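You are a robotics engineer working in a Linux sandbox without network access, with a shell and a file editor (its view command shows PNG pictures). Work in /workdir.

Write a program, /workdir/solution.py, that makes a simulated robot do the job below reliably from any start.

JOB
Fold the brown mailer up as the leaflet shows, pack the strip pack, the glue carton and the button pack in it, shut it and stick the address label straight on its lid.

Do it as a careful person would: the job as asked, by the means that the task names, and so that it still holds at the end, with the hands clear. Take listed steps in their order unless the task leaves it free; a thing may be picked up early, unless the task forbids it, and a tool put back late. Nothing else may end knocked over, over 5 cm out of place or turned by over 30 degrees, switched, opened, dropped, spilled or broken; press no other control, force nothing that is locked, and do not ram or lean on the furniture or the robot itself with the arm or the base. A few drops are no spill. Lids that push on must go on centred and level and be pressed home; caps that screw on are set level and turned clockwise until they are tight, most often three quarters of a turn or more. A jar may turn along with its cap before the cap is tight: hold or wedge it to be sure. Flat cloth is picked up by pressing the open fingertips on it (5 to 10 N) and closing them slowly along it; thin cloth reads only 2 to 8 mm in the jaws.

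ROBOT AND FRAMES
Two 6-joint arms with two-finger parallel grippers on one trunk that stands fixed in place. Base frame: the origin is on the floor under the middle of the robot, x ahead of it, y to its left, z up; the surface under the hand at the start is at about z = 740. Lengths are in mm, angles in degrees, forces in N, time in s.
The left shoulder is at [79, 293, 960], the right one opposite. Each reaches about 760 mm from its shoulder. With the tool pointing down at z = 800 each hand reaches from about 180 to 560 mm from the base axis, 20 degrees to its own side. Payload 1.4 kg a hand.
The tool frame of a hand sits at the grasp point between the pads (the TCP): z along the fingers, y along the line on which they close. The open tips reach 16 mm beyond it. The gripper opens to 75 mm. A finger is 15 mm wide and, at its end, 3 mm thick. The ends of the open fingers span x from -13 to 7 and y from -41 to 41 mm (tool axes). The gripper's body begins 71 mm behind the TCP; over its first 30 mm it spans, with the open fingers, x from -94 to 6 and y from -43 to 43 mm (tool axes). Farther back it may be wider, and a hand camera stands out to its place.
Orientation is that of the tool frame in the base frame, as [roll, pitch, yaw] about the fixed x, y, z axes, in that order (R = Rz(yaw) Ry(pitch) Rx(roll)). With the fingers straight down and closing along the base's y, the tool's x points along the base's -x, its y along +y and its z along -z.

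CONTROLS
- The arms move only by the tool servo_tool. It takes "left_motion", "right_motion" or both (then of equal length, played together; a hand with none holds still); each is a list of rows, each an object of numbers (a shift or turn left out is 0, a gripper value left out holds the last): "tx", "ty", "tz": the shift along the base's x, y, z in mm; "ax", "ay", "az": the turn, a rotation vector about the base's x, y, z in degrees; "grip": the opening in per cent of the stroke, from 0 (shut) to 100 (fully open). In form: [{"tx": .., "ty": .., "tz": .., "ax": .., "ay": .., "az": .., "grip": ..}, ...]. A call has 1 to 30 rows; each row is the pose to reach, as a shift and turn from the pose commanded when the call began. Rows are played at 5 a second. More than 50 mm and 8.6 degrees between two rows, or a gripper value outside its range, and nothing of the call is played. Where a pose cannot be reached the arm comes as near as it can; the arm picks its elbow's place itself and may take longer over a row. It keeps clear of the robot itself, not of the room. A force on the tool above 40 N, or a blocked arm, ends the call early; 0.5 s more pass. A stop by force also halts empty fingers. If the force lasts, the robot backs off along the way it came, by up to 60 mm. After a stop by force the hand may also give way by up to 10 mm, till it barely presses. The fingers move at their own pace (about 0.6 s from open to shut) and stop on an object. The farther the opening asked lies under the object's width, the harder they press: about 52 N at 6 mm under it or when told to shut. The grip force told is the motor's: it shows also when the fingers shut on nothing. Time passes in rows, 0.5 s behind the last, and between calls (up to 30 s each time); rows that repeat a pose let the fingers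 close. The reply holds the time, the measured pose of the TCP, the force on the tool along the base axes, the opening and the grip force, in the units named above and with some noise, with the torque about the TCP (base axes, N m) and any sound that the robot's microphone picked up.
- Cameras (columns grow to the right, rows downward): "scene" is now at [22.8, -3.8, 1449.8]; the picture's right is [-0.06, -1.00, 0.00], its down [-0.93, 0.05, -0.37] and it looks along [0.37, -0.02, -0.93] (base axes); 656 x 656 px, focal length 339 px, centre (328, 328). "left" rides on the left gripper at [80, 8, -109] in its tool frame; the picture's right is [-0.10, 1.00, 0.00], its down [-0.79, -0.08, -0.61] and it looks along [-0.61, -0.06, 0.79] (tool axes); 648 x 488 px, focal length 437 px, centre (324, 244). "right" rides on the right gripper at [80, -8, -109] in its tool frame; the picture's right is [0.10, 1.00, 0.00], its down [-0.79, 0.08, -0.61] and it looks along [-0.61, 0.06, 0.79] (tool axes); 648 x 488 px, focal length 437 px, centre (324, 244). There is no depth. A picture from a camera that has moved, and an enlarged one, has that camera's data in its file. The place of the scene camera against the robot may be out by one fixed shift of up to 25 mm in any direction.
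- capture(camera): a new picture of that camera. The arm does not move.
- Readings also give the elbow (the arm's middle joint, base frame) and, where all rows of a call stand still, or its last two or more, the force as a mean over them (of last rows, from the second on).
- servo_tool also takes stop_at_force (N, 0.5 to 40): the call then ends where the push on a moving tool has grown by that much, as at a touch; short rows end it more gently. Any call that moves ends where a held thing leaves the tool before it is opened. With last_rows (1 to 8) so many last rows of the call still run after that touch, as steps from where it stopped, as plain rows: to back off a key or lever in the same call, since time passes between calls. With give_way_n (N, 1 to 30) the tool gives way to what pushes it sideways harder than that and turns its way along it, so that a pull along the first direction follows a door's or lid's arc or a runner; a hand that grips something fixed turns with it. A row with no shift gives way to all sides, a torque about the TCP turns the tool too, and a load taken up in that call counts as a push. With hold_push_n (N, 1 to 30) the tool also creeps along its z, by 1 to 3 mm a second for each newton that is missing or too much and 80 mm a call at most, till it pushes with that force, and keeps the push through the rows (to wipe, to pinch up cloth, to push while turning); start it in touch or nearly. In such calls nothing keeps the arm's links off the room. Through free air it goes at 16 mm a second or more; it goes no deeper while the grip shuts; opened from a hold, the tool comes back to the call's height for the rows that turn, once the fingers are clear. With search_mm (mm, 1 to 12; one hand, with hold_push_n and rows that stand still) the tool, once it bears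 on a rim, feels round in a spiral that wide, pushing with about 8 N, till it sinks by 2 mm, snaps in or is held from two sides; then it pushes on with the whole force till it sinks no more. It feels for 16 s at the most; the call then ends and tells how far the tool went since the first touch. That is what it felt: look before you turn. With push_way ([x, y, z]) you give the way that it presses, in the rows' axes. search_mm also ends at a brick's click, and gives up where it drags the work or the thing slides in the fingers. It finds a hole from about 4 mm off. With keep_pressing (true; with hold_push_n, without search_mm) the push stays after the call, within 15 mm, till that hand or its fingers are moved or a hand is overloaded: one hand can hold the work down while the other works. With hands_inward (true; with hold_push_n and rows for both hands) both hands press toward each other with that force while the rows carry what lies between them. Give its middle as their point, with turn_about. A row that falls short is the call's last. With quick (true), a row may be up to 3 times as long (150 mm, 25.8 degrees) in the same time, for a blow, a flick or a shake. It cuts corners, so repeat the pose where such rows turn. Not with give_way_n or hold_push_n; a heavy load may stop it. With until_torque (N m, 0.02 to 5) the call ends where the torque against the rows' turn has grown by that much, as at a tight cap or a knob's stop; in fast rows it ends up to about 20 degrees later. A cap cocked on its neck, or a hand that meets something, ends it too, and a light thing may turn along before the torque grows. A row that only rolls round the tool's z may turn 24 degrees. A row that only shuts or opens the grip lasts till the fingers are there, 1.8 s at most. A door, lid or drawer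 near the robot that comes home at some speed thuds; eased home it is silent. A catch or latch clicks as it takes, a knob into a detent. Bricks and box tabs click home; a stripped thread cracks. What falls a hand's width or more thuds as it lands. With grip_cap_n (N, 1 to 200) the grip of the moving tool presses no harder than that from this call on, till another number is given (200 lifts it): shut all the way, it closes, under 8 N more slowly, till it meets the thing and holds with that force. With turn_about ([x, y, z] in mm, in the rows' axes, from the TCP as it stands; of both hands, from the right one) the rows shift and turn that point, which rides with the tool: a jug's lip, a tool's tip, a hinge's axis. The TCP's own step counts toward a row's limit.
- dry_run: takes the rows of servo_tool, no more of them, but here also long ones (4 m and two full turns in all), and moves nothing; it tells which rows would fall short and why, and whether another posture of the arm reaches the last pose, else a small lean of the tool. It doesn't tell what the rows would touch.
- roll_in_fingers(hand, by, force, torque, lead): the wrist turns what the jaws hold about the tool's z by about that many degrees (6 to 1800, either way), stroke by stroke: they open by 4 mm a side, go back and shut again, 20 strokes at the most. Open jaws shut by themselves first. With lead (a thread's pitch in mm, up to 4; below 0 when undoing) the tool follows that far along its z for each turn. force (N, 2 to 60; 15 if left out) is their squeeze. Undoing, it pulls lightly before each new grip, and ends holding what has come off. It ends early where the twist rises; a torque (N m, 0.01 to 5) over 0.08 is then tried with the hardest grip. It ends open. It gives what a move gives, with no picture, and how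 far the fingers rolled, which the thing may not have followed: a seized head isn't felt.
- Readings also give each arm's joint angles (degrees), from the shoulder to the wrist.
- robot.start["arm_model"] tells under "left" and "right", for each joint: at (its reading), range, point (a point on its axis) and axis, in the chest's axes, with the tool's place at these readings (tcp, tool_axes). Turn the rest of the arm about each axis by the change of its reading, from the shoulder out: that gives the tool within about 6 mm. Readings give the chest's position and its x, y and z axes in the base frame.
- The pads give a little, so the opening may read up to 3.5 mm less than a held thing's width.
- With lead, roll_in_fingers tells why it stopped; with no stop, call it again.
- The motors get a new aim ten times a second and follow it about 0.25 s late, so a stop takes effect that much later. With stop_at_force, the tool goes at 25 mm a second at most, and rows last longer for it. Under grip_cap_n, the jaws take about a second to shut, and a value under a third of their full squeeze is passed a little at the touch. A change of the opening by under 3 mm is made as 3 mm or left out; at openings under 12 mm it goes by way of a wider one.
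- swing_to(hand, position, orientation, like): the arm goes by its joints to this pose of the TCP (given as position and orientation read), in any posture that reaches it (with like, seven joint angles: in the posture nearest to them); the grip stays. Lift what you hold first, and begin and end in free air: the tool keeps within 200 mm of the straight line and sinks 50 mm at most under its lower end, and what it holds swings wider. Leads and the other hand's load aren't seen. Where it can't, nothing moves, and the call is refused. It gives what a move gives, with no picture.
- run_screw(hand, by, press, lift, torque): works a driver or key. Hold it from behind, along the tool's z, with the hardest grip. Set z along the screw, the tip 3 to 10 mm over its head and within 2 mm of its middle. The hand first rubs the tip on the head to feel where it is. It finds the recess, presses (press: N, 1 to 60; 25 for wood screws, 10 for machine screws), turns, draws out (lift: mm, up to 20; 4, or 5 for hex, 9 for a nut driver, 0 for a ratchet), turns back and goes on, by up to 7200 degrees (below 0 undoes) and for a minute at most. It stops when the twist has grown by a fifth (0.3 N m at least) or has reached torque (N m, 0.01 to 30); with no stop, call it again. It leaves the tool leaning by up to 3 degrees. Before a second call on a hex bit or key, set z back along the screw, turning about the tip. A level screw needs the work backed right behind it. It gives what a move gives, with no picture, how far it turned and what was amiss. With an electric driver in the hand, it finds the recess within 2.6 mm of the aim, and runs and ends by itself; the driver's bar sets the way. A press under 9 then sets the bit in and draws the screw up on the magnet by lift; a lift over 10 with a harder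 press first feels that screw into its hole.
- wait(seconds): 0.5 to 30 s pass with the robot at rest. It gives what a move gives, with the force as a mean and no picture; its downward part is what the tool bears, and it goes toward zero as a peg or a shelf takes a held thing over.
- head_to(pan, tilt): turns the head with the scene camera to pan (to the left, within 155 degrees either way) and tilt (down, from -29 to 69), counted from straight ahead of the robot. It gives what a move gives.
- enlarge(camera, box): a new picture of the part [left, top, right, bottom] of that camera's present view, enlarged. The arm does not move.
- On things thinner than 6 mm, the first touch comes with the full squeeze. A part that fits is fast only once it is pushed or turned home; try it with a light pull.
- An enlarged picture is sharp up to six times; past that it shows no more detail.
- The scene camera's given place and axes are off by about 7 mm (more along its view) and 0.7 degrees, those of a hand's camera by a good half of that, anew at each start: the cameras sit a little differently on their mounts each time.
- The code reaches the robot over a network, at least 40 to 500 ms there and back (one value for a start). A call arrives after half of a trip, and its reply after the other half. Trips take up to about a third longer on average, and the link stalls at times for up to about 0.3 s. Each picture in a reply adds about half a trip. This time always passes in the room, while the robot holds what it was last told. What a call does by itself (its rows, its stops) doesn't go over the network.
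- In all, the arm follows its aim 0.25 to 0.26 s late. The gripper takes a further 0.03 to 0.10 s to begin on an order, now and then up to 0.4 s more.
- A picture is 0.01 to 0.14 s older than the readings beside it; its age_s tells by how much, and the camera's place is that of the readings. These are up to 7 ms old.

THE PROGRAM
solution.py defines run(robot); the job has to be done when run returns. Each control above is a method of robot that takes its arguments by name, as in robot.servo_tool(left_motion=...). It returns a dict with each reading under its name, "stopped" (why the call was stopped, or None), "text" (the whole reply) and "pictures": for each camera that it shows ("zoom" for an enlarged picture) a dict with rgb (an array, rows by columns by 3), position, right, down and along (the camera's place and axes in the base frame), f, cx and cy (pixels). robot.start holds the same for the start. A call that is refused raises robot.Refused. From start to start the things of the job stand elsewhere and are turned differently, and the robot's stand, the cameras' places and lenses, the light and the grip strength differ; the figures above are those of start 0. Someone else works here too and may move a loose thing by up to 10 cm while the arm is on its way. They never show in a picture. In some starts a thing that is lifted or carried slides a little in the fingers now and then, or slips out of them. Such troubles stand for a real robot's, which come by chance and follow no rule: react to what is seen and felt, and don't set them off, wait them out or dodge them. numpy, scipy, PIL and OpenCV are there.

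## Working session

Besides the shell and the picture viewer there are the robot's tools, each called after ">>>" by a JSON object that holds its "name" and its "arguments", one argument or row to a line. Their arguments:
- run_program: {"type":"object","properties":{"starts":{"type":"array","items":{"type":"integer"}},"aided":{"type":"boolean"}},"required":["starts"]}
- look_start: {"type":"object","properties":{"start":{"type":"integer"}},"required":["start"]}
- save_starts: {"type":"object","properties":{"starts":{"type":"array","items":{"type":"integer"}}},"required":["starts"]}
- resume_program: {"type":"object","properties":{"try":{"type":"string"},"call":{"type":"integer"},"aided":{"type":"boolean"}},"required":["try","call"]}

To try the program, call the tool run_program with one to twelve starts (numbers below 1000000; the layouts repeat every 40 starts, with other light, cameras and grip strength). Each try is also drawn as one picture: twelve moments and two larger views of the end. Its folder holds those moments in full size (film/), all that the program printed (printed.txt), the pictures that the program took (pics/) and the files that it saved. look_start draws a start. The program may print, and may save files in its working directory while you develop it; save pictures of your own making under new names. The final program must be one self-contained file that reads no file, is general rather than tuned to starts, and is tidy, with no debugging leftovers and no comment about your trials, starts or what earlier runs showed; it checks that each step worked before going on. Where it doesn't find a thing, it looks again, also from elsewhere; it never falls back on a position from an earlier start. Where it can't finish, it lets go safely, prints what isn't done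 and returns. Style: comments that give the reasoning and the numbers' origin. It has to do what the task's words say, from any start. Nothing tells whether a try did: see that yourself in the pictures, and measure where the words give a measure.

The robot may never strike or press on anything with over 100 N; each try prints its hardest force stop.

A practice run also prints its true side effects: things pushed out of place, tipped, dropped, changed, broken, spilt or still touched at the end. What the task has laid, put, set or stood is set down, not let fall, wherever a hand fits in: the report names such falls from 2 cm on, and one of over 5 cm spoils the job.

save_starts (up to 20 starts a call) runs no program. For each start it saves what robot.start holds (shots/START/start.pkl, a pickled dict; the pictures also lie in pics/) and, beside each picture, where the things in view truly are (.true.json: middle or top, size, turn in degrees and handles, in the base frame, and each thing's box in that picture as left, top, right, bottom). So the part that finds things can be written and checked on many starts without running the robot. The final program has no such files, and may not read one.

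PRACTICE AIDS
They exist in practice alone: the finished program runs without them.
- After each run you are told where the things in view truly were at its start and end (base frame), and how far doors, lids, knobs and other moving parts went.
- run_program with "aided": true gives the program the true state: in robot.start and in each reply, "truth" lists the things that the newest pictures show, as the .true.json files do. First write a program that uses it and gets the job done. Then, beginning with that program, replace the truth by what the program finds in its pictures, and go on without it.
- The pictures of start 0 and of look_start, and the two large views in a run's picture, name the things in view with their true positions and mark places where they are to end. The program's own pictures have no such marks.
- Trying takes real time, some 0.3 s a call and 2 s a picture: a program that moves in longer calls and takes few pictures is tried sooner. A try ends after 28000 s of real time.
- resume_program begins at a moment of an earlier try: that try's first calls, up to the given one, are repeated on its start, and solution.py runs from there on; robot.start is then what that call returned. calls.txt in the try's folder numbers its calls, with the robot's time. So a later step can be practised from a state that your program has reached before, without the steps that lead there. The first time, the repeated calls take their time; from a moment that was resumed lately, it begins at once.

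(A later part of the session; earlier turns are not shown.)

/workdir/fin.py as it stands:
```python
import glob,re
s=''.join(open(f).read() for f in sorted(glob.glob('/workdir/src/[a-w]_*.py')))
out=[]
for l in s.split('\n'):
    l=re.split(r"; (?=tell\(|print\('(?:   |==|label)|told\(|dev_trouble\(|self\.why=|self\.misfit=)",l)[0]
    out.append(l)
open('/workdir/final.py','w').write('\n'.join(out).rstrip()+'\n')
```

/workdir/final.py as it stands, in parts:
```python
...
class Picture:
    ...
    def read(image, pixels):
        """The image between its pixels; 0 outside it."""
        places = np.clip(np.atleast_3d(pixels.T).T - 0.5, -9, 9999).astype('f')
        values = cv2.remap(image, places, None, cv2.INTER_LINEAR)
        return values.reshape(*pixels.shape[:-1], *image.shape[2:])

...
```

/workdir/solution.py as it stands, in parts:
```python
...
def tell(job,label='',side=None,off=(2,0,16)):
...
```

```bash
cd /workdir && cat smoke.out; python3 fin.py && cp final.py final_v2.py && cp final.py solution.py && python3 -c "import ast;ast.parse(open('solution.py').read())" && grep -c "tell(\|open(" solution.py; ls runs | grep -E "start10(2[2-9]|3[0-2]|54)$"
```

```text
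Traceback (most recent call last):
  File "/workdir/smoke3.py", line 24, in <module>
    try: J.fold(); out.append('P'); J.pack(); out.append('C'); J.close(); out.append('L'); J.stick_label()
                                    ~~~~~~^^
  File "<string>", line 2408, in pack
  File "<string>", line 2357, in work
  File "<string>", line 2357, in <genexpr>
  File "<string>", line 2405, in <lambda>
  File "<string>", line 1819, in overhang
AttributeError: 'NoneType' object has no attribute 'min'
0
```

>>> {"name": "run_program", "arguments": {
  "starts": [1054,1022,1023,1024,1025,1026,1027,1028,1029,1030,1031,1032]
}}

```text
start 1054: the program ran to its end; ended at 2177 s after 826 calls; force stops 1, the hardest at 40 N; side effects: none; picture: runs/120_start1054/film.png
truly, at the start (base frame, mm): brown mailer middle [325.0, 203.0, 741.0], turned -109.0 degrees; strip pack middle [580.0, 605.0, 757.0], turned -29.0 degrees; brown mailer inside top [329.0, 202.0, 743.0], turned -109.0 degrees; glue carton middle [544.0, 539.0, 757.0], turned -29.0 degrees; button pack middle [508.0, 473.0, 757.0], turned -29.0 degrees; address label middle [408.0, -237.0, 815.0], turned -98.0 degrees; brown mailer right wall top middle [264.0, 29.0, 741.0], turned to 0.0 degrees (shut 90.0, open 0.0); brown mailer right outer wall middle [277.0, 66.0, 741.0], turned to 0.0 degrees (shut 90.0, open 0.0); brown mailer right inner wall middle [251.0, -9.0, 741.0], turned to 0.0 degrees (shut 90.0, open 0.0); brown mailer right front ear middle [185.0, 109.0, 741.0], turned to -0.0 degrees (shut 90.0, open 0.0); brown mailer right back ear middle [377.0, 42.0, 741.0], turned to 0.0 degrees (shut 90.0, open 0.0); brown mailer front wall middle [228.0, 237.0, 741.0],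 turned to 0.0 degrees (shut 90.0, open 0.0); brown mailer back wall middle [423.0, 169.0, 741.0], turned to -0.0 degrees (shut 90.0, open 0.0); brown mailer right lid wing middle [478.0, 17.0, 741.0], turned to 0.0 degrees (shut 90.0, open 0.0); brown mailer left front ear middle [274.0, 364.0, 741.0], turned to -0.0 degrees (shut 90.0, open 0.0); brown mailer lid middle [518.0, 135.0, 741.0], turned to 0.0 degrees (shut 90.0, open 0.0)
truly, at the end (base frame, mm): brown mailer middle [464.0, 37.0, 741.0], turned -69.0 degrees; button pack middle [460.0, -20.0, 751.0], turned 21.0 degrees; address label middle [463.0, 12.0, 814.0], turned -70.0 degrees; label feeder middle [440.0, -242.0, 777.0], turned -98.0 degrees; brown mailer left wall top middle [427.0, 136.0, 815.0], turned to 87.5 degrees (shut 90.0, open 0.0); brown mailer left outer wall middle [426.0, 139.0, 778.0], turned to 89.6 degrees (shut 90.0, open 0.0); brown mailer left front ear middle [392.0, 122.0, 777.0], turned to 89.6 degrees (shut 90.0, open 0.0); brown mailer left inner wall middle [428.0, 132.0, 779.0], turned to 91.9 degrees (shut 90.0, open 0.0); brown mailer left lid wing middle [432.0, 124.0, 785.0], turned to 100.5 degrees (shut 90.0, open 0.0); order picking board middle [545.0, 540.0, 744.0], turned -29.0 degrees; brown mailer right front ear middle [467.0, -74.0, 777.0], turned to 89.6 degrees (shut 90.0, open 0.0); brown mailer right wall top middle [502.0, -61.0, 814.0], turned to 90.8 degrees (shut 90.0, open 0.0); brown mailer right outer wall middle [503.0, -64.0, 778.0], turned to 89.6 degrees (shut 90.0, open 0.0); brown mailer lid middle [465.0, 38.0, 812.0], turned to 91.4 degrees (shut 90.0, open 0.0); brown mailer right inner wall middle [500.0, -57.0, 778.0], turned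 to 88.6 degrees (shut 90.0, open 0.0); brown mailer right lid wing middle [499.0, -50.0, 785.0], turned to 97.2 degrees (shut 90.0, open 0.0)
truly, parts that move: brown mailer right wall top turns from 90 (shut) to 0 (open) degrees: 0 at the start, -0.1 to 99.6 on the way, 90.8 at the end; brown mailer right outer wall turns from 90 (shut) to 0 (open) degrees: 0 at the start, -0.8 to 90.3 on the way, 89.6 at the end; brown mailer right inner wall turns from 90 (shut) to 0 (open) degrees: 0 at the start, -0.3 to 109.6 on the way, 88.6 at the end; brown mailer right front ear turns from 90 (shut) to 0 (open) degrees: -0 at the start, -0.5 to 158.4 on the way, 89.6 at the end; brown mailer right back ear turns from 90 (shut) to 0 (open) degrees: 0 at the start, -16.1 to 157.2 on the way, 89.6 at the end; brown mailer front wall turns from 90 (shut) to 0 (open) degrees: 0 at the start, 0 to 114.2 on the way, 89.4 at the end; brown mailer back wall turns from 90 (shut) to 0 (open) degrees: -0 at the start, -0 to 143.3 on the way, 90.6 at the end; brown mailer right lid wing turns from 90 (shut) to 0 (open) degrees: 0 at the start, -13.4 to 172 on the way, 97.2 at the end
The mailer is folded, packed, shut and labelled.

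start 1022: the program ran to its end; ended at 1936 s after 821 calls; force stops 0; side effects: none; picture: runs/120_start1022/film.png
truly, at the start (base frame, mm): brown mailer middle [411.0, -56.0, 741.0], turned -102.0 degrees; strip pack middle [650.0, 380.0, 757.0], turned -21.0 degrees; brown mailer inside top [415.0, -57.0, 743.0], turned -102.0 degrees; glue carton middle [624.0, 310.0, 757.0], turned -21.0 degrees; button pack middle [598.0, 239.0, 757.0], turned -21.0 degrees; address label middle [471.0, -408.0, 815.0], turned -79.0 degrees; brown mailer right inner wall middle [365.0, -276.0, 741.0], turned to 0.0 degrees (shut 90.0, open 0.0); label feeder middle [504.0, -402.0, 777.0], turned -79.0 degrees; brown mailer right wall top middle [373.0, -237.0, 741.0], turned to 0.0 degrees (shut 90.0, open 0.0); brown mailer right outer wall middle [381.0, -198.0, 741.0], turned to 0.0 degrees (shut 90.0, open 0.0); brown mailer right front ear middle [283.0, -167.0, 741.0], turned to -0.0 degrees (shut 90.0, open 0.0); brown mailer right back ear middle [483.0, -209.0, 741.0], turned to 0.0 degrees (shut 90.0, open 0.0)
truly, at the end (base frame, mm): brown mailer middle [430.0, 2.0, 741.0], turned -69.0 degrees; button pack middle [427.0, -54.0, 751.0], turned 22.0 degrees; address label middle [436.0, -17.0, 814.0], turned -70.0 degrees; label feeder middle [504.0, -402.0, 777.0], turned -79.0 degrees; brown mailer left wall top middle [392.0, 100.0, 815.0], turned to 86.3 degrees (shut 90.0, open 0.0); brown mailer left outer wall middle [391.0, 103.0, 778.0], turned to 89.6 degrees (shut 90.0, open 0.0); brown mailer left inner wall middle [393.0, 97.0, 779.0], turned to 93.1 degrees (shut 90.0, open 0.0); brown mailer left front ear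 middle [358.0, 87.0, 777.0], turned to 89.6 degrees (shut 90.0, open 0.0); brown mailer right front ear middle [434.0, -109.0, 777.0], turned to 89.6 degrees (shut 90.0, open 0.0); brown mailer left lid wing middle [398.0, 88.0, 785.0], turned to 102.3 degrees (shut 90.0, open 0.0); brown mailer right wall top middle [468.0, -96.0, 814.0], turned to 91.5 degrees (shut 90.0, open 0.0); order picking board middle [625.0, 310.0, 744.0], turned -21.0 degrees; brown mailer right outer wall middle [470.0, -99.0, 778.0], turned to 89.6 degrees (shut 90.0, open 0.0); brown mailer right inner wall middle [467.0, -92.0, 778.0], turned to 87.9 degrees (shut 90.0, open 0.0); brown mailer right lid wing middle [465.0, -83.0, 785.0], turned to 99.6 degrees (shut 90.0, open 0.0); brown mailer front wall middle [368.0, -22.0, 778.0], turned to 89.4 degrees (shut 90.0, open 0.0)
truly, parts that move: brown mailer right inner wall turns from 90 (shut) to 0 (open) degrees: 0 at the start, -1 to 109.5 on the way, 87.9 at the end; brown mailer right wall top turns from 90 (shut) to 0 (open) degrees: 0 at the start, -1.4 to 99.3 on the way, 91.5 at the end; brown mailer right outer wall turns from 90 (shut) to 0 (open) degrees: 0 at the start, -4.4 to 90.3 on the way, 89.6 at the end; brown mailer right front ear turns from 90 (shut) to 0 (open) degrees: -0 at the start, -0.5 to 166.2 on the way, 89.6 at the end; brown mailer right back ear turns from 90 (shut) to 0 (open) degrees: 0 at the start, -9 to 155.2 on the way, 89.6 at the end; brown mailer left inner wall turns from 90 (shut) to 0 (open) degrees: 0 at the start, -0.8 to 110.9 on the way, 93.1 at the end; brown mailer left wall top turns from 90 (shut) to 0 (open) degrees: 0 at the start, -1.1 to 92.9 on the way, 86.3 at the end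; brown mailer left back ear turns from 90 (shut) to 0 (open) degrees: 0 at the start, -21.1 to 151.6 on the way, 89.6 at the end
The mailer is folded, packed, shut and labelled.

start 1023: the program ran to its end; ended at 1445 s after 593 calls; force stops 2, the hardest at 40 N; side effects: none; picture: runs/120_start1023/film.png
truly, at the start (base frame, mm): brown mailer middle [341.0, -64.0, 741.0], turned -82.0 degrees; strip pack middle [590.0, 263.0, 757.0], turned 158.0 degrees; brown mailer inside top [345.0, -64.0, 743.0], turned -82.0 degrees; glue carton middle [617.0, 332.0, 757.0], turned 158.0 degrees; button pack middle [645.0, 402.0, 757.0], turned 158.0 degrees; address label middle [425.0, -404.0, 815.0], turned -99.0 degrees; brown mailer front wall middle [240.0, -79.0, 741.0], turned to 0.0 degrees (shut 90.0, open 0.0); brown mailer left front ear middle [221.0, 55.0, 741.0], turned to -0.0 degrees (shut 90.0, open 0.0); brown mailer right front ear middle [260.0, -212.0, 741.0], turned to -0.0 degrees (shut 90.0, open 0.0); brown mailer left outer wall middle [320.0, 79.0, 741.0], turned to 0.0 degrees (shut 90.0, open 0.0); brown mailer right outer wall middle [362.0, -208.0, 741.0], turned to 0.0 degrees (shut 90.0, open 0.0); brown mailer back wall middle [443.0, -49.0, 741.0], turned to -0.0 degrees (shut 90.0, open 0.0); brown mailer left wall top middle [315.0, 119.0, 741.0], turned to 0.0 degrees (shut 90.0, open 0.0); brown mailer right wall top middle [368.0, -247.0, 741.0], turned to 0.0 degrees (shut 90.0, open 0.0); brown mailer left back ear middle [422.0, 84.0, 741.0], turned to 0.0 degrees (shut 90.0, open 0.0); brown mailer left inner wall middle [309.0, 158.0, 741.0], turned to 0.0 degrees (shut 90.0, open 0.0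)
truly, at the end (base frame, mm): brown mailer middle [404.0, 7.0, 741.0], turned -94.0 degrees; strip pack middle [590.0, 263.0, 757.0], turned 158.0 degrees; brown mailer inside top [408.0, 7.0, 743.0], turned -94.0 degrees; glue carton middle [617.0, 332.0, 757.0], turned 158.0 degrees; button pack middle [645.0, 402.0, 757.0], turned 158.0 degrees; address label middle [425.0, -404.0, 815.0], turned -99.0 degrees; label feeder middle [458.0, -409.0, 777.0], turned -99.0 degrees; brown mailer left inner wall middle [417.0, 194.0, 784.0], turned to 5.9 degrees (shut 90.0, open 0.0); brown mailer right inner wall middle [389.0, -217.0, 742.0], turned to 0.6 degrees (shut 90.0, open 0.0); brown mailer left wall top middle [416.0, 189.0, 745.0], turned to 76.4 degrees (shut 90.0, open 0.0); brown mailer right wall top middle [391.0, -177.0, 742.0], turned to 0.5 degrees (shut 90.0, open 0.0); brown mailer left front ear middle [362.0, 116.0, 784.0], turned to 87.8 degrees (shut 90.0, open 0.0); brown mailer right front ear middle [335.0, -117.0, 781.0], turned to 38.4 degrees (shut 90.0, open 0.0); brown mailer left outer wall middle [414.0, 152.0, 742.0], turned to 0.2 degrees (shut 90.0, open 0.0); brown mailer right lid wing middle [493.0, -124.0, 877.0], turned to 0.5 degrees (shut 90.0, open 0.0); brown mailer left lid wing middle [510.0, 125.0, 877.0], turned to 0.2 degrees (shut 90.0, open 0.0)
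truly, parts that move: brown mailer front wall turns from 90 (shut) to 0 (open) degrees: 0 at the start, -0.4 to 121.4 on the way, 71.5 at the end; brown mailer left front ear turns from 90 (shut) to 0 (open) degrees: -0 at the start, -0.1 to 160.9 on the way, 87.8 at the end; brown mailer right front ear turns from 90 (shut) to 0 (open) degrees: -0 at the start, -1.3 to 164.2 on the way, 38.4 at the end; brown mailer left outer wall turns from 90 (shut) to 0 (open) degrees: 0 at the start, -17.2 to 90.4 on the way, 0.2 at the end; brown mailer right outer wall turns from 90 (shut) to 0 (open) degrees: 0 at the start, -0.7 to 2.7 on the way, -0 at the end; brown mailer back wall turns from 90 (shut) to 0 (open) degrees: -0 at the start, -0.6 to 145.5 on the way, 76.1 at the end; brown mailer left wall top turns from 90 (shut) to 0 (open) degrees: 0 at the start, -0.9 to 159.4 on the way, 76.4 at the end; brown mailer right wall top turns from 90 (shut) to 0 (open) degrees: 0 at the start, 0 to 0.7 on the way, 0.5 at the end
Folding back: an arm was stopped on its way
Folding back: an arm was stopped on its way
Folding back: an arm was stopped on its way
Rolling a side wall: the side wall has not risen
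Rolling a side wall: the side wall has not risen
Rolling a side wall: the side wall has not risen
Rolling a side wall: the side wall has not risen
Stopped: Rolling a side wall did not work. Not done: folding the mailer up, packing it, shutting it, sticking the label on.

start 1024: the program ran to its end; ended at 2215 s after 945 calls; force stops 0; side effects: none; picture: runs/120_start1024/film.png
truly, at the start (base frame, mm): brown mailer middle [413.0, 212.0, 741.0], turned -92.0 degrees; strip pack middle [630.0, 622.0, 757.0], turned 14.0 degrees; brown mailer inside top [417.0, 212.0, 743.0], turned -92.0 degrees; glue carton middle [648.0, 549.0, 757.0], turned 14.0 degrees; button pack middle [666.0, 477.0, 757.0], turned 14.0 degrees; brown mailer left front ear middle [316.0, 351.0, 741.0], turned to -0.0 degrees (shut 90.0, open 0.0); brown mailer right front ear middle [307.0, 81.0, 741.0], turned to -0.0 degrees (shut 90.0, open 0.0); brown mailer front wall middle [310.0, 216.0, 741.0], turned to 0.0 degrees (shut 90.0, open 0.0); brown mailer right outer wall middle [408.0, 67.0, 741.0], turned to 0.0 degrees (shut 90.0, open 0.0); brown mailer left outer wall middle [418.0, 357.0, 741.0], turned to 0.0 degrees (shut 90.0, open 0.0); brown mailer right wall top middle [407.0, 28.0, 741.0], turned to 0.0 degrees (shut 90.0, open 0.0); brown mailer left wall top middle [419.0, 397.0, 741.0], turned to 0.0 degrees (shut 90.0, open 0.0); brown mailer right inner wall middle [406.0, -12.0, 741.0], turned to 0.0 degrees (shut 90.0, open 0.0); brown mailer left inner wall middle [420.0, 436.0, 741.0], turned to 0.0 degrees (shut 90.0, open 0.0); brown mailer left back ear middle [519.0, 344.0, 741.0], turned to 0.0 degrees (shut 90.0, open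 0.0); brown mailer right back ear middle [510.0, 74.0, 741.0], turned to 0.0 degrees (shut 90.0, open 0.0)
truly, at the end (base frame, mm): brown mailer middle [454.0, 24.0, 741.0], turned -68.0 degrees; button pack middle [449.0, -38.0, 751.0], turned 19.0 degrees; address label middle [455.0, 2.0, 814.0], turned -68.0 degrees; label feeder middle [549.0, -248.0, 777.0], turned -82.0 degrees; brown mailer left wall top middle [415.0, 122.0, 815.0], turned to 86.6 degrees (shut 90.0, open 0.0); brown mailer left outer wall middle [414.0, 125.0, 778.0], turned to 89.6 degrees (shut 90.0, open 0.0); brown mailer left inner wall middle [416.0, 119.0, 779.0], turned to 92.8 degrees (shut 90.0, open 0.0); brown mailer left front ear middle [381.0, 109.0, 777.0], turned to 89.6 degrees (shut 90.0, open 0.0); brown mailer left lid wing middle [421.0, 111.0, 785.0], turned to 99.3 degrees (shut 90.0, open 0.0); brown mailer right front ear middle [458.0, -87.0, 777.0], turned to 89.6 degrees (shut 90.0, open 0.0); brown mailer right wall top middle [492.0, -73.0, 814.0], turned to 92.7 degrees (shut 90.0, open 0.0); brown mailer right outer wall middle [493.0, -77.0, 778.0], turned to 89.6 degrees (shut 90.0, open 0.0); brown mailer right inner wall middle [491.0, -70.0, 778.0], turned to 86.7 degrees (shut 90.0, open 0.0); brown mailer right lid wing middle [488.0, -60.0, 785.0], turned to 102.4 degrees (shut 90.0, open 0.0); order picking board middle [649.0, 550.0, 744.0], turned 14.0 degrees; brown mailer lid middle [454.0, 25.0, 812.0], turned to 91.5 degrees (shut 90.0, open 0.0)
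truly, parts that move: brown mailer left front ear turns from 90 (shut) to 0 (open) degrees: -0 at the start, -0 to 163.7 on the way, 89.6 at the end; brown mailer right front ear turns from 90 (shut) to 0 (open) degrees: -0 at the start, -0.6 to 155.1 on the way, 89.6 at the end; brown mailer front wall turns from 90 (shut) to 0 (open) degrees: 0 at the start, -0.8 to 126.6 on the way, 89.4 at the end; brown mailer right outer wall turns from 90 (shut) to 0 (open) degrees: 0 at the start, -3.2 to 90.3 on the way, 89.6 at the end; brown mailer left outer wall turns from 90 (shut) to 0 (open) degrees: 0 at the start, -0.7 to 90.4 on the way, 89.6 at the end; brown mailer right wall top turns from 90 (shut) to 0 (open) degrees: 0 at the start, -0.9 to 99.5 on the way, 92.7 at the end; brown mailer left wall top turns from 90 (shut) to 0 (open) degrees: 0 at the start, -0.8 to 93.8 on the way, 86.6 at the end; brown mailer right inner wall turns from 90 (shut) to 0 (open) degrees: 0 at the start, -0.7 to 109.9 on the way, 86.7 at the end
Folding back: the right arm cannot reach its work
The mailer is folded, packed, shut and labelled.

start 1025: the program ran to its end; ended at 1043 s after 430 calls; force stops 1, the hardest at 40 N; side effects: ml box left side is still touched; picture: runs/120_start1025/film.png
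truly, at the start (base frame, mm): brown mailer middle [358.0, -11.0, 741.0], turned -70.0 degrees; strip pack middle [495.0, 413.0, 757.0], turned 20.0 degrees; brown mailer inside top [362.0, -9.0, 743.0], turned -70.0 degrees; glue carton middle [521.0, 343.0, 757.0], turned 20.0 degrees; button pack middle [547.0, 273.0, 757.0], turned 20.0 degrees; address label middle [423.0, -471.0, 815.0], turned -75.0 degrees; brown mailer front wall middle [262.0, -46.0, 741.0], turned to 0.0 degrees (shut 90.0, open 0.0); brown mailer right front ear middle [309.0, -173.0, 741.0], turned to -0.0 degrees (shut 90.0, open 0.0); brown mailer right outer wall middle [408.0, -147.0, 741.0], turned to 0.0 degrees (shut 90.0, open 0.0); brown mailer left front ear middle [216.0, 81.0, 741.0], turned to -0.0 degrees (shut 90.0, open 0.0); brown mailer right wall top middle [422.0, -184.0, 741.0], turned to 0.0 degrees (shut 90.0, open 0.0); brown mailer left outer wall middle [308.0, 125.0, 741.0], turned to 0.0 degrees (shut 90.0, open 0.0); brown mailer right inner wall middle [436.0, -221.0, 741.0], turned to 0.0 degrees (shut 90.0, open 0.0); brown mailer back wall middle [455.0, 25.0, 741.0], turned to -0.0 degrees (shut 90.0, open 0.0); brown mailer right back ear middle [500.0, -102.0, 741.0], turned to 0.0 degrees (shut 90.0, open 0.0); brown mailer left wall top middle [294.0, 163.0, 741.0], turned to 0.0 degrees (shut 90.0, open 0.0)
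truly, at the end (base frame, mm): brown mailer middle [291.0, -269.0, 805.0], turned -34.0 degrees; strip pack middle [495.0, 413.0, 757.0], turned 20.0 degrees; glue carton middle [521.0, 343.0, 757.0], turned 20.0 degrees; button pack middle [547.0, 273.0, 757.0], turned 20.0 degrees; address label middle [423.0, -471.0, 815.0], turned -75.0 degrees; brown mailer right front ear middle [390.0, -353.0, 908.0], turned to -38.3 degrees (shut 90.0, open 0.0); brown mailer front wall middle [292.0, -268.0, 897.0], turned to 55.1 degrees (shut 90.0, open 0.0); brown mailer right outer wall middle [412.0, -350.0, 805.0], turned to 1.1 degrees (shut 90.0, open 0.0); brown mailer right wall top middle [446.0, -371.0, 806.0], turned to 12.1 degrees (shut 90.0, open 0.0); brown mailer right inner wall middle [483.0, -381.0, 810.0], turned to 7.5 degrees (shut 90.0, open 0.0); label feeder middle [455.0, -463.0, 777.0], turned -75.0 degrees; brown mailer right back ear middle [412.0, -283.0, 772.0], turned to 84.8 degrees (shut 90.0, open 0.0); brown mailer left front ear middle [215.0, -188.0, 878.0], turned to 81.7 degrees (shut 90.0, open 0.0); brown mailer back wall middle [323.0, -222.0, 742.0], turned to 71.9 degrees (shut 90.0, open 0.0); order picking board middle [521.0, 343.0, 744.0], turned 20.0 degrees; brown mailer left outer wall middle [185.0, -176.0, 811.0], turned to 29.8 degrees (shut 90.0, open 0.0)
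truly, parts that move: brown mailer front wall turns from 90 (shut) to 0 (open) degrees: 0 at the start, 0 to 114.6 on the way, 55.1 at the end; brown mailer right front ear turns from 90 (shut) to 0 (open) degrees: -0 at the start, -104.6 to 163.5 on the way, -38.3 at the end; brown mailer right outer wall turns from 90 (shut) to 0 (open) degrees: 0 at the start, -0.8 to 12 on the way, 1.1 at the end; brown mailer left front ear turns from 90 (shut) to 0 (open) degrees: -0 at the start, -0 to 152.2 on the way, 81.7 at the end; brown mailer right wall top turns from 90 (shut) to 0 (open) degrees: 0 at the start, 0 to 31.8 on the way, 12.1 at the end; brown mailer left outer wall turns from 90 (shut) to 0 (open) degrees: 0 at the start, -0.2 to 90.3 on the way, 29.8 at the end; brown mailer right inner wall turns from 90 (shut) to 0 (open) degrees: 0 at the start, -0.1 to 23.2 on the way, 7.5 at the end; brown mailer back wall turns from 90 (shut) to 0 (open) degrees: -0 at the start, -0 to 144.6 on the way, 71.9 at the end
Rolling a side wall: the side wall has not risen
Looking at the mailer: the mailer is not to be made out
Stopped: the mailer is not to be made out. Not done: folding the mailer up, packing it, shutting it, sticking the label on.

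start 1026: the program ran to its end; ended at 1915 s after 717 calls; force stops 0; side effects: none; picture: runs/120_start1026/film.png
truly, at the start (base frame, mm): brown mailer middle [402.0, -27.0, 741.0], turned -82.0 degrees; strip pack middle [499.0, 483.0, 757.0], turned -48.0 degrees; brown mailer inside top [406.0, -26.0, 743.0], turned -82.0 degrees; glue carton middle [443.0, 433.0, 757.0], turned -48.0 degrees; button pack middle [387.0, 383.0, 757.0], turned -48.0 degrees; address label middle [453.0, -378.0, 815.0], turned -56.0 degrees; label feeder middle [480.0, -359.0, 777.0], turned -56.0 degrees; brown mailer left inner wall middle [371.0, 195.0, 741.0], turned to 0.0 degrees (shut 90.0, open 0.0); brown mailer left wall top middle [376.0, 156.0, 741.0], turned to 0.0 degrees (shut 90.0, open 0.0); brown mailer left outer wall middle [382.0, 117.0, 741.0], turned to 0.0 degrees (shut 90.0, open 0.0); brown mailer right inner wall middle [434.0, -249.0, 741.0], turned to 0.0 degrees (shut 90.0, open 0.0); brown mailer left front ear middle [283.0, 92.0, 741.0], turned to -0.0 degrees (shut 90.0, open 0.0); brown mailer right front ear middle [321.0, -175.0, 741.0], turned to -0.0 degrees (shut 90.0, open 0.0); brown mailer right wall top middle [429.0, -210.0, 741.0], turned to 0.0 degrees (shut 90.0, open 0.0); brown mailer left back ear middle [484.0, 121.0, 741.0], turned to 0.0 degrees (shut 90.0, open 0.0); brown mailer right outer wall middle [423.0, -170.0, 741.0], turned to 0.0 degrees (shut 90.0, open 0.0)
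truly, at the end (base frame, mm): brown mailer middle [429.0, -31.0, 741.0], turned -68.0 degrees; button pack middle [429.0, -92.0, 751.0], turned 21.0 degrees; address label middle [433.0, -50.0, 814.0], turned -68.0 degrees; label feeder middle [480.0, -359.0, 777.0], turned -56.0 degrees; order picking board middle [444.0, 433.0, 744.0], turned -48.0 degrees; brown mailer right front ear middle [435.0, -142.0, 777.0], turned to 89.7 degrees (shut 90.0, open 0.0); brown mailer right wall top middle [469.0, -129.0, 814.0], turned to 90.8 degrees (shut 90.0, open 0.0); brown mailer right outer wall middle [470.0, -132.0, 778.0], turned to 89.6 degrees (shut 90.0, open 0.0); brown mailer right inner wall middle [467.0, -125.0, 778.0], turned to 88.6 degrees (shut 90.0, open 0.0); brown mailer right lid wing middle [464.0, -115.0, 785.0], turned to 102.7 degrees (shut 90.0, open 0.0); brown mailer left wall top middle [390.0, 66.0, 815.0], turned to 88.7 degrees (shut 90.0, open 0.0); brown mailer left outer wall middle [389.0, 69.0, 778.0], turned to 89.6 degrees (shut 90.0, open 0.0); brown mailer front wall middle [367.0, -56.0, 778.0], turned to 89.4 degrees (shut 90.0, open 0.0); brown mailer tuck flap middle [370.0, -55.0, 777.0], turned to 88.2 degrees (shut 90.0, open 0.0); brown mailer left lid wing middle [394.0, 59.0, 785.0], turned to 89.4 degrees (shut 90.0, open 0.0); brown mailer left front ear middle [356.0, 53.0, 777.0], turned to 89.6 degrees (shut 90.0, open 0.0)
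truly, parts that move: brown mailer left inner wall turns from 90 (shut) to 0 (open) degrees: 0 at the start, -0.9 to 109.3 on the way, 90.7 at the end; brown mailer left wall top turns from 90 (shut) to 0 (open) degrees: 0 at the start, -1.2 to 98.8 on the way, 88.7 at the end; brown mailer left outer wall turns from 90 (shut) to 0 (open) degrees: 0 at the start, -0.2 to 90.4 on the way, 89.6 at the end; brown mailer right inner wall turns from 90 (shut) to 0 (open) degrees: 0 at the start, -0.1 to 107.8 on the way, 88.6 at the end; brown mailer left front ear turns from 90 (shut) to 0 (open) degrees: -0 at the start, -0 to 160.8 on the way, 89.6 at the end; brown mailer right front ear turns from 90 (shut) to 0 (open) degrees: -0 at the start, -0.9 to 171.5 on the way, 89.7 at the end; brown mailer right wall top turns from 90 (shut) to 0 (open) degrees: 0 at the start, 0 to 99.2 on the way, 90.8 at the end; brown mailer left back ear turns from 90 (shut) to 0 (open) degrees: 0 at the start, -21.7 to 154.5 on the way, 89.6 at the end
The mailer is folded, packed, shut and labelled.

start 1027: the program ran to its end; ended at 1868 s after 790 calls; force stops 0; side effects: none; picture: runs/120_start1027/film.png
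truly, at the start (base frame, mm): brown mailer middle [329.0, -50.0, 741.0], turned -74.0 degrees; strip pack middle [460.0, 345.0, 757.0], turned 128.0 degrees; brown mailer inside top [333.0, -48.0, 743.0], turned -74.0 degrees; glue carton middle [519.0, 390.0, 757.0], turned 128.0 degrees; button pack middle [579.0, 436.0, 757.0], turned 128.0 degrees; address label middle [393.0, -409.0, 815.0], turned -91.0 degrees; brown mailer front wall middle [230.0, -78.0, 741.0], turned to 0.0 degrees (shut 90.0, open 0.0); brown mailer right outer wall middle [369.0, -189.0, 741.0], turned to 0.0 degrees (shut 90.0, open 0.0); brown mailer right front ear middle [269.0, -208.0, 741.0], turned to -0.0 degrees (shut 90.0, open 0.0); brown mailer back wall middle [428.0, -21.0, 741.0], turned to -0.0 degrees (shut 90.0, open 0.0); brown mailer right wall top middle [380.0, -227.0, 741.0], turned to 0.0 degrees (shut 90.0, open 0.0); brown mailer right back ear middle [464.0, -151.0, 741.0], turned to 0.0 degrees (shut 90.0, open 0.0); brown mailer right inner wall middle [391.0, -265.0, 741.0], turned to 0.0 degrees (shut 90.0, open 0.0); brown mailer left outer wall middle [288.0, 90.0, 741.0], turned to 0.0 degrees (shut 90.0, open 0.0); brown mailer left front ear middle [193.0, 52.0, 741.0], turned to -0.0 degrees (shut 90.0, open 0.0); brown mailer left back ear middle [389.0, 109.0, 741.0], turned to 0.0 degrees (shut 90.0, open 0.0)
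truly, at the end (base frame, mm): brown mailer middle [429.0, -64.0, 741.0], turned -76.0 degrees; button pack middle [418.0, -122.0, 751.0], turned -167.0 degrees; address label middle [432.0, -85.0, 814.0], turned -74.0 degrees; label feeder middle [426.0, -409.0, 777.0], turned -91.0 degrees; order picking board middle [522.0, 392.0, 744.0], turned 128.0 degrees; brown mailer right wall top middle [454.0, -166.0, 815.0], turned to 89.7 degrees (shut 90.0, open 0.0); brown mailer right front ear middle [419.0, -175.0, 777.0], turned to 89.6 degrees (shut 90.0, open 0.0); brown mailer right outer wall middle [455.0, -169.0, 778.0], turned to 89.6 degrees (shut 90.0, open 0.0); brown mailer right inner wall middle [454.0, -162.0, 779.0], turned to 89.7 degrees (shut 90.0, open 0.0); brown mailer right lid wing middle [452.0, -152.0, 785.0], turned to 102.3 degrees (shut 90.0, open 0.0); brown mailer right back ear middle [489.0, -157.0, 776.0], turned to 89.6 degrees (shut 90.0, open 0.0); brown mailer front wall middle [364.0, -80.0, 778.0], turned to 89.6 degrees (shut 90.0, open 0.0); brown mailer tuck flap middle [367.0, -79.0, 777.0], turned to 88.3 degrees (shut 90.0, open 0.0); brown mailer lid middle [429.0, -64.0, 812.0], turned to 91.3 degrees (shut 90.0, open 0.0); brown mailer left wall top middle [403.0, 38.0, 814.0], turned to 93.2 degrees (shut 90.0, open 0.0); brown mailer left outer wall middle [402.0, 41.0, 778.0], turned to 89.6 degrees (shut 90.0, open 0.0)
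truly, parts that move: brown mailer front wall turns from 90 (shut) to 0 (open) degrees: 0 at the start, 0 to 123.7 on the way, 89.6 at the end; brown mailer right outer wall turns from 90 (shut) to 0 (open) degrees: 0 at the start, -0.1 to 90.3 on the way, 89.6 at the end; brown mailer right front ear turns from 90 (shut) to 0 (open) degrees: -0 at the start, -0.7 to 165.9 on the way, 89.6 at the end; brown mailer back wall turns from 90 (shut) to 0 (open) degrees: -0 at the start, -0 to 145.6 on the way, 90.8 at the end; brown mailer right wall top turns from 90 (shut) to 0 (open) degrees: 0 at the start, -0.1 to 99.9 on the way, 89.7 at the end; brown mailer right back ear turns from 90 (shut) to 0 (open) degrees: 0 at the start, -22.2 to 148.9 on the way, 89.6 at the end; brown mailer right inner wall turns from 90 (shut) to 0 (open) degrees: 0 at the start, -0.3 to 103.1 on the way, 89.7 at the end; brown mailer left outer wall turns from 90 (shut) to 0 (open) degrees: 0 at the start, -1.6 to 90.4 on the way, 89.6 at the end
The mailer is folded, packed, shut and labelled.

start 1028: the program ran to its end; ended at 1057 s after 406 calls; force stops 0; side effects: none; picture: runs/120_start1028/film.png
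truly, at the start (base frame, mm): brown mailer middle [346.0, 84.0, 741.0], turned -72.0 degrees; strip pack middle [448.0, 555.0, 757.0], turned -54.0 degrees; brown mailer inside top [350.0, 86.0, 743.0], turned -72.0 degrees; glue carton middle [387.0, 511.0, 757.0], turned -54.0 degrees; button pack middle [326.0, 467.0, 757.0], turned -54.0 degrees; address label middle [415.0, -237.0, 815.0], turned -94.0 degrees; brown mailer front wall middle [249.0, 53.0, 741.0], turned to 0.0 degrees (shut 90.0, open 0.0); brown mailer right front ear middle [291.0, -75.0, 741.0], turned to -0.0 degrees (shut 90.0, open 0.0); brown mailer left front ear middle [208.0, 182.0, 741.0], turned to -0.0 degrees (shut 90.0, open 0.0); brown mailer right outer wall middle [391.0, -54.0, 741.0], turned to 0.0 degrees (shut 90.0, open 0.0); brown mailer left outer wall middle [302.0, 222.0, 741.0], turned to 0.0 degrees (shut 90.0, open 0.0); brown mailer back wall middle [445.0, 116.0, 741.0], turned to -0.0 degrees (shut 90.0, open 0.0); brown mailer right wall top middle [403.0, -92.0, 741.0], turned to 0.0 degrees (shut 90.0, open 0.0); brown mailer left wall top middle [290.0, 260.0, 741.0], turned to 0.0 degrees (shut 90.0, open 0.0); brown mailer right back ear middle [485.0, -13.0, 741.0], turned to 0.0 degrees (shut 90.0, open 0.0); brown mailer right inner wall middle [415.0, -129.0, 741.0], turned to 0.0 degrees (shut 90.0, open 0.0)
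truly, at the end (base frame, mm): brown mailer middle [518.0, 6.0, 797.0], turned -124.0 degrees; strip pack middle [448.0, 555.0, 757.0], turned -54.0 degrees; glue carton middle [387.0, 511.0, 757.0], turned -54.0 degrees; button pack middle [326.0, 467.0, 757.0], turned -54.0 degrees; address label middle [448.0, -226.0, 815.0], turned -114.0 degrees; order picking board middle [387.0, 511.0, 744.0], turned -54.0 degrees; brown mailer right inner wall middle [394.0, -181.0, 798.0], turned to 1.3 degrees (shut 90.0, open 0.0); label feeder middle [478.0, -240.0, 777.0], turned -114.0 degrees; brown mailer right wall top middle [415.0, -147.0, 797.0], turned to 1.3 degrees (shut 90.0, open 0.0); brown mailer right front ear middle [428.0, -96.0, 879.0], turned to 1.5 degrees (shut 90.0, open 0.0); brown mailer right outer wall middle [437.0, -114.0, 797.0], turned to 0.9 degrees (shut 90.0, open 0.0); brown mailer right back ear middle [501.0, -146.0, 754.0], turned to -1.8 degrees (shut 90.0, open 0.0); brown mailer right lid wing middle [586.0, -191.0, 794.0], turned to -2.1 degrees (shut 90.0, open 0.0); brown mailer left front ear middle [579.0, 128.0, 880.0], turned to -1.1 degrees (shut 90.0, open 0.0); brown mailer left inner wall middle [643.0, 192.0, 796.0], turned to 0.1 degrees (shut 90.0, open 0.0); brown mailer left wall top middle [621.0, 160.0, 796.0], turned to 0.7 degrees (shut 90.0, open 0.0)
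truly, parts that move: brown mailer front wall turns from 90 (shut) to 0 (open) degrees: 0 at the start, 0 to 117.9 on the way, 70.3 at the end; brown mailer right front ear turns from 90 (shut) to 0 (open) degrees: -0 at the start, -1.2 to 1.5 on the way, 1.5 at the end; brown mailer left front ear turns from 90 (shut) to 0 (open) degrees: -0 at the start, -1.4 to 0.2 on the way, -1.1 at the end; brown mailer right outer wall turns from 90 (shut) to 0 (open) degrees: 0 at the start, -5.5 to 2.9 on the way, 0.9 at the end; brown mailer left outer wall turns from 90 (shut) to 0 (open) degrees: 0 at the start, -0.9 to 1.9 on the way, -0.9 at the end; brown mailer back wall turns from 90 (shut) to 0 (open) degrees: -0 at the start, -0 to 144.7 on the way, 76.1 at the end; brown mailer right wall top turns from 90 (shut) to 0 (open) degrees: 0 at the start, -1 to 1.3 on the way, 1.3 at the end; brown mailer left wall top turns from 90 (shut) to 0 (open) degrees: 0 at the start, 0 to 0.7 on the way, 0.7 at the end
Folding ('back ear', 1): the mailer is not to be made out
Looking at the mailer: the mailer is not to be made out
Stopped: the mailer is not to be made out. Not done: folding the mailer up, packing it, shutting it, sticking the label on.

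start 1029: the program ran to its end; ended at 1969 s after 793 calls; force stops 0; side effects: none; picture: runs/120_start1029/film.png
truly, at the start (base frame, mm): brown mailer middle [366.0, 72.0, 741.0], turned -107.0 degrees; strip pack middle [438.0, 413.0, 757.0], turned 142.0 degrees; brown mailer inside top [369.0, 70.0, 743.0], turned -107.0 degrees; glue carton middle [485.0, 472.0, 757.0], turned 142.0 degrees; button pack middle [531.0, 531.0, 757.0], turned 142.0 degrees; brown mailer right front ear middle [228.0, -27.0, 741.0], turned to -0.0 degrees (shut 90.0, open 0.0); brown mailer front wall middle [267.0, 102.0, 741.0], turned to 0.0 degrees (shut 90.0, open 0.0); brown mailer right outer wall middle [322.0, -67.0, 741.0], turned to 0.0 degrees (shut 90.0, open 0.0); brown mailer right wall top middle [311.0, -105.0, 741.0], turned to 0.0 degrees (shut 90.0, open 0.0); brown mailer right inner wall middle [299.0, -142.0, 741.0], turned to 0.0 degrees (shut 90.0, open 0.0); brown mailer right back ear middle [423.0, -88.0, 741.0], turned to 0.0 degrees (shut 90.0, open 0.0); brown mailer back wall middle [464.0, 41.0, 741.0], turned to -0.0 degrees (shut 90.0, open 0.0); brown mailer left front ear middle [309.0, 231.0, 741.0], turned to -0.0 degrees (shut 90.0, open 0.0); brown mailer left outer wall middle [409.0, 210.0, 741.0], turned to 0.0 degrees (shut 90.0, open 0.0); brown mailer left wall top middle [421.0, 248.0, 741.0], turned to 0.0 degrees (shut 90.0, open 0.0); brown mailer left back ear middle [503.0, 170.0, 741.0], turned to 0.0 degrees (shut 90.0, open 0.0)
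truly, at the end (base frame, mm): brown mailer middle [449.0, 5.0, 741.0], turned -74.0 degrees; button pack middle [443.0, -52.0, 751.0], turned -164.0 degrees; address label middle [456.0, -16.0, 814.0], turned -74.0 degrees; label feeder middle [456.0, -291.0, 777.0], turned -97.0 degrees; order picking board middle [485.0, 473.0, 744.0], turned 142.0 degrees; brown mailer left wall top middle [421.0, 106.0, 815.0], turned to 87.7 degrees (shut 90.0, open 0.0); brown mailer left outer wall middle [420.0, 109.0, 778.0], turned to 89.6 degrees (shut 90.0, open 0.0); brown mailer left front ear middle [385.0, 96.0, 777.0], turned to 89.6 degrees (shut 90.0, open 0.0); brown mailer left inner wall middle [422.0, 102.0, 779.0], turned to 91.7 degrees (shut 90.0, open 0.0); brown mailer right front ear middle [442.0, -107.0, 777.0], turned to 89.6 degrees (shut 90.0, open 0.0); brown mailer left lid wing middle [425.0, 94.0, 785.0], turned to 100.1 degrees (shut 90.0, open 0.0); brown mailer right wall top middle [478.0, -97.0, 815.0], turned to 89.1 degrees (shut 90.0, open 0.0); brown mailer right outer wall middle [479.0, -100.0, 778.0], turned to 89.6 degrees (shut 90.0, open 0.0); brown mailer right inner wall middle [477.0, -93.0, 779.0], turned to 90.3 degrees (shut 90.0, open 0.0); brown mailer right lid wing middle [475.0, -85.0, 785.0], turned to 97.6 degrees (shut 90.0, open 0.0); brown mailer right back ear middle [512.0, -87.0, 776.0], turned to 89.6 degrees (shut 90.0, open 0.0)
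truly, parts that move: brown mailer right front ear turns from 90 (shut) to 0 (open) degrees: -0 at the start, -1.2 to 158.8 on the way, 89.6 at the end; brown mailer front wall turns from 90 (shut) to 0 (open) degrees: 0 at the start, 0 to 121.5 on the way, 89.4 at the end; brown mailer right outer wall turns from 90 (shut) to 0 (open) degrees: 0 at the start, -1.1 to 90.3 on the way, 89.6 at the end; brown mailer right wall top turns from 90 (shut) to 0 (open) degrees: 0 at the start, 0 to 99.4 on the way, 89.1 at the end; brown mailer right inner wall turns from 90 (shut) to 0 (open) degrees: 0 at the start, -0.1 to 110.3 on the way, 90.3 at the end; brown mailer right back ear turns from 90 (shut) to 0 (open) degrees: 0 at the start, -22.2 to 157.1 on the way, 89.6 at the end; brown mailer back wall turns from 90 (shut) to 0 (open) degrees: -0 at the start, -0 to 145.6 on the way, 90.7 at the end; brown mailer left front ear turns from 90 (shut) to 0 (open) degrees: -0 at the start, -0 to 155.6 on the way, 89.6 at the end
The mailer is folded, packed, shut and labelled.

start 1030: the program ran to its end; ended at 1505 s after 568 calls; force stops 1, the hardest at 40 N; side effects: none; picture: runs/120_start1030/film.png
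truly, at the start (base frame, mm): brown mailer middle [302.0, -17.0, 741.0], turned -106.0 degrees; strip pack middle [662.0, 310.0, 757.0], turned -103.0 degrees; brown mailer inside top [306.0, -18.0, 743.0], turned -106.0 degrees; glue carton middle [589.0, 327.0, 757.0], turned -103.0 degrees; button pack middle [516.0, 345.0, 757.0], turned -103.0 degrees; brown mailer front wall middle [204.0, 12.0, 741.0], turned to 0.0 degrees (shut 90.0, open 0.0); brown mailer right outer wall middle [261.0, -156.0, 741.0], turned to 0.0 degrees (shut 90.0, open 0.0); brown mailer right front ear middle [166.0, -118.0, 741.0], turned to -0.0 degrees (shut 90.0, open 0.0); brown mailer back wall middle [401.0, -46.0, 741.0], turned to -0.0 degrees (shut 90.0, open 0.0); brown mailer right wall top middle [250.0, -194.0, 741.0], turned to 0.0 degrees (shut 90.0, open 0.0); brown mailer right back ear middle [361.0, -175.0, 741.0], turned to 0.0 degrees (shut 90.0, open 0.0); brown mailer left outer wall middle [343.0, 122.0, 741.0], turned to 0.0 degrees (shut 90.0, open 0.0); brown mailer left front ear middle [243.0, 141.0, 741.0], turned to -0.0 degrees (shut 90.0, open 0.0); brown mailer right inner wall middle [239.0, -232.0, 741.0], turned to 0.0 degrees (shut 90.0, open 0.0); brown mailer left back ear middle [438.0, 84.0, 741.0], turned to 0.0 degrees (shut 90.0, open 0.0); brown mailer left wall top middle [355.0, 160.0, 741.0], turned to 0.0 degrees (shut 90.0, open 0.0)
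truly, at the end (base frame, mm): brown mailer middle [447.0, 12.0, 741.0], turned -77.0 degrees; strip pack middle [662.0, 310.0, 757.0], turned -103.0 degrees; brown mailer inside top [451.0, 13.0, 743.0], turned -77.0 degrees; glue carton middle [589.0, 327.0, 757.0], turned -103.0 degrees; button pack middle [516.0, 345.0, 757.0], turned -103.0 degrees; address label middle [385.0, -436.0, 815.0], turned -95.0 degrees; label feeder middle [418.0, -439.0, 777.0], turned -95.0 degrees; brown mailer left inner wall middle [404.0, 198.0, 792.0], turned to -11.4 degrees (shut 90.0, open 0.0); brown mailer left wall top middle [406.0, 189.0, 754.0], turned to 79.4 degrees (shut 90.0, open 0.0); brown mailer left lid wing middle [517.0, 156.0, 876.0], turned to 0.6 degrees (shut 90.0, open 0.0); brown mailer left outer wall middle [415.0, 153.0, 746.0], turned to 6.7 degrees (shut 90.0, open 0.0); brown mailer left front ear middle [370.0, 115.0, 784.0], turned to 65.8 degrees (shut 90.0, open 0.0); brown mailer right inner wall middle [497.0, -206.0, 742.0], turned to 0.4 degrees (shut 90.0, open 0.0); brown mailer right front ear middle [418.0, -125.0, 781.0], turned to 40.4 degrees (shut 90.0, open 0.0); order picking board middle [589.0, 327.0, 744.0], turned -103.0 degrees; brown mailer left back ear middle [468.0, 129.0, 783.0], turned to 81.9 degrees (shut 90.0, open 0.0)
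truly, parts that move: brown mailer front wall turns from 90 (shut) to 0 (open) degrees: 0 at the start, 0 to 121.1 on the way, 71.3 at the end; brown mailer right outer wall turns from 90 (shut) to 0 (open) degrees: 0 at the start, -0.8 to 3.7 on the way, -0 at the end; brown mailer right front ear turns from 90 (shut) to 0 (open) degrees: -0 at the start, -0.6 to 172 on the way, 40.4 at the end; brown mailer back wall turns from 90 (shut) to 0 (open) degrees: -0 at the start, -0 to 144.2 on the way, 74.9 at the end; brown mailer right wall top turns from 90 (shut) to 0 (open) degrees: 0 at the start, 0 to 0.8 on the way, 0.4 at the end; brown mailer right back ear turns from 90 (shut) to 0 (open) degrees: 0 at the start, -7.2 to 162.1 on the way, 88.2 at the end; brown mailer left outer wall turns from 90 (shut) to 0 (open) degrees: 0 at the start, -7.6 to 90.4 on the way, 6.7 at the end; brown mailer left front ear turns from 90 (shut) to 0 (open) degrees: -0 at the start, -0 to 157.1 on the way, 65.8 at the end
Rolling a side wall: the side wall has not risen
Rolling a side wall: the side wall has not risen
Rolling a side wall: the side wall has not risen
Rolling a side wall: the side wall has not risen
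Stopped: Rolling a side wall did not work. Not done: folding the mailer up, packing it, shutting it, sticking the label on.

start 1031: the program ran to its end; ended at 1618 s after 698 calls; force stops 1, the hardest at 40 N; side effects: none; picture: runs/120_start1031/film.png
truly, at the start (base frame, mm): brown mailer middle [373.0, -42.0, 741.0], turned -84.0 degrees; strip pack middle [429.0, 397.0, 757.0], turned 125.0 degrees; brown mailer inside top [377.0, -41.0, 743.0], turned -84.0 degrees; glue carton middle [491.0, 440.0, 757.0], turned 125.0 degrees; button pack middle [552.0, 483.0, 757.0], turned 125.0 degrees; address label middle [398.0, -364.0, 815.0], turned -85.0 degrees; label feeder middle [431.0, -361.0, 777.0], turned -85.0 degrees; brown mailer right inner wall middle [394.0, -265.0, 741.0], turned to 0.0 degrees (shut 90.0, open 0.0); brown mailer right wall top middle [391.0, -226.0, 741.0], turned to 0.0 degrees (shut 90.0, open 0.0); brown mailer right front ear middle [284.0, -186.0, 741.0], turned to -0.0 degrees (shut 90.0, open 0.0); brown mailer right outer wall middle [387.0, -186.0, 741.0], turned to 0.0 degrees (shut 90.0, open 0.0); order picking board middle [491.0, 440.0, 744.0], turned 125.0 degrees; brown mailer right back ear middle [487.0, -166.0, 741.0], turned to 0.0 degrees (shut 90.0, open 0.0); brown mailer front wall middle [270.0, -52.0, 741.0], turned to 0.0 degrees (shut 90.0, open 0.0); brown mailer right lid wing middle [589.0, -146.0, 741.0], turned to 0.0 degrees (shut 90.0, open 0.0)
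truly, at the end (base frame, mm): brown mailer middle [438.0, -35.0, 741.0], turned -70.0 degrees; button pack middle [438.0, -92.0, 751.0], turned -160.0 degrees; address label middle [436.0, -56.0, 814.0], turned -70.0 degrees; label feeder middle [431.0, -361.0, 777.0], turned -85.0 degrees; order picking board middle [491.0, 441.0, 744.0], turned 125.0 degrees; brown mailer right front ear middle [440.0, -146.0, 777.0], turned to 89.6 degrees (shut 90.0, open 0.0); brown mailer right wall top middle [474.0, -133.0, 814.0], turned to 91.7 degrees (shut 90.0, open 0.0); brown mailer right outer wall middle [475.0, -137.0, 778.0], turned to 89.6 degrees (shut 90.0, open 0.0); brown mailer right inner wall middle [473.0, -130.0, 778.0], turned to 87.7 degrees (shut 90.0, open 0.0); brown mailer right lid wing middle [471.0, -121.0, 785.0], turned to 99.3 degrees (shut 90.0, open 0.0); brown mailer left wall top middle [401.0, 64.0, 815.0], turned to 87.3 degrees (shut 90.0, open 0.0); brown mailer left outer wall middle [400.0, 67.0, 778.0], turned to 89.6 degrees (shut 90.0, open 0.0); brown mailer front wall middle [375.0, -58.0, 778.0], turned to 89.5 degrees (shut 90.0, open 0.0); brown mailer tuck flap middle [378.0, -57.0, 777.0], turned to 88.1 degrees (shut 90.0, open 0.0); brown mailer left inner wall middle [402.0, 60.0, 779.0], turned to 92.2 degrees (shut 90.0, open 0.0); brown mailer left front ear middle [367.0, 51.0, 777.0], turned to 89.6 degrees (shut 90.0, open 0.0)
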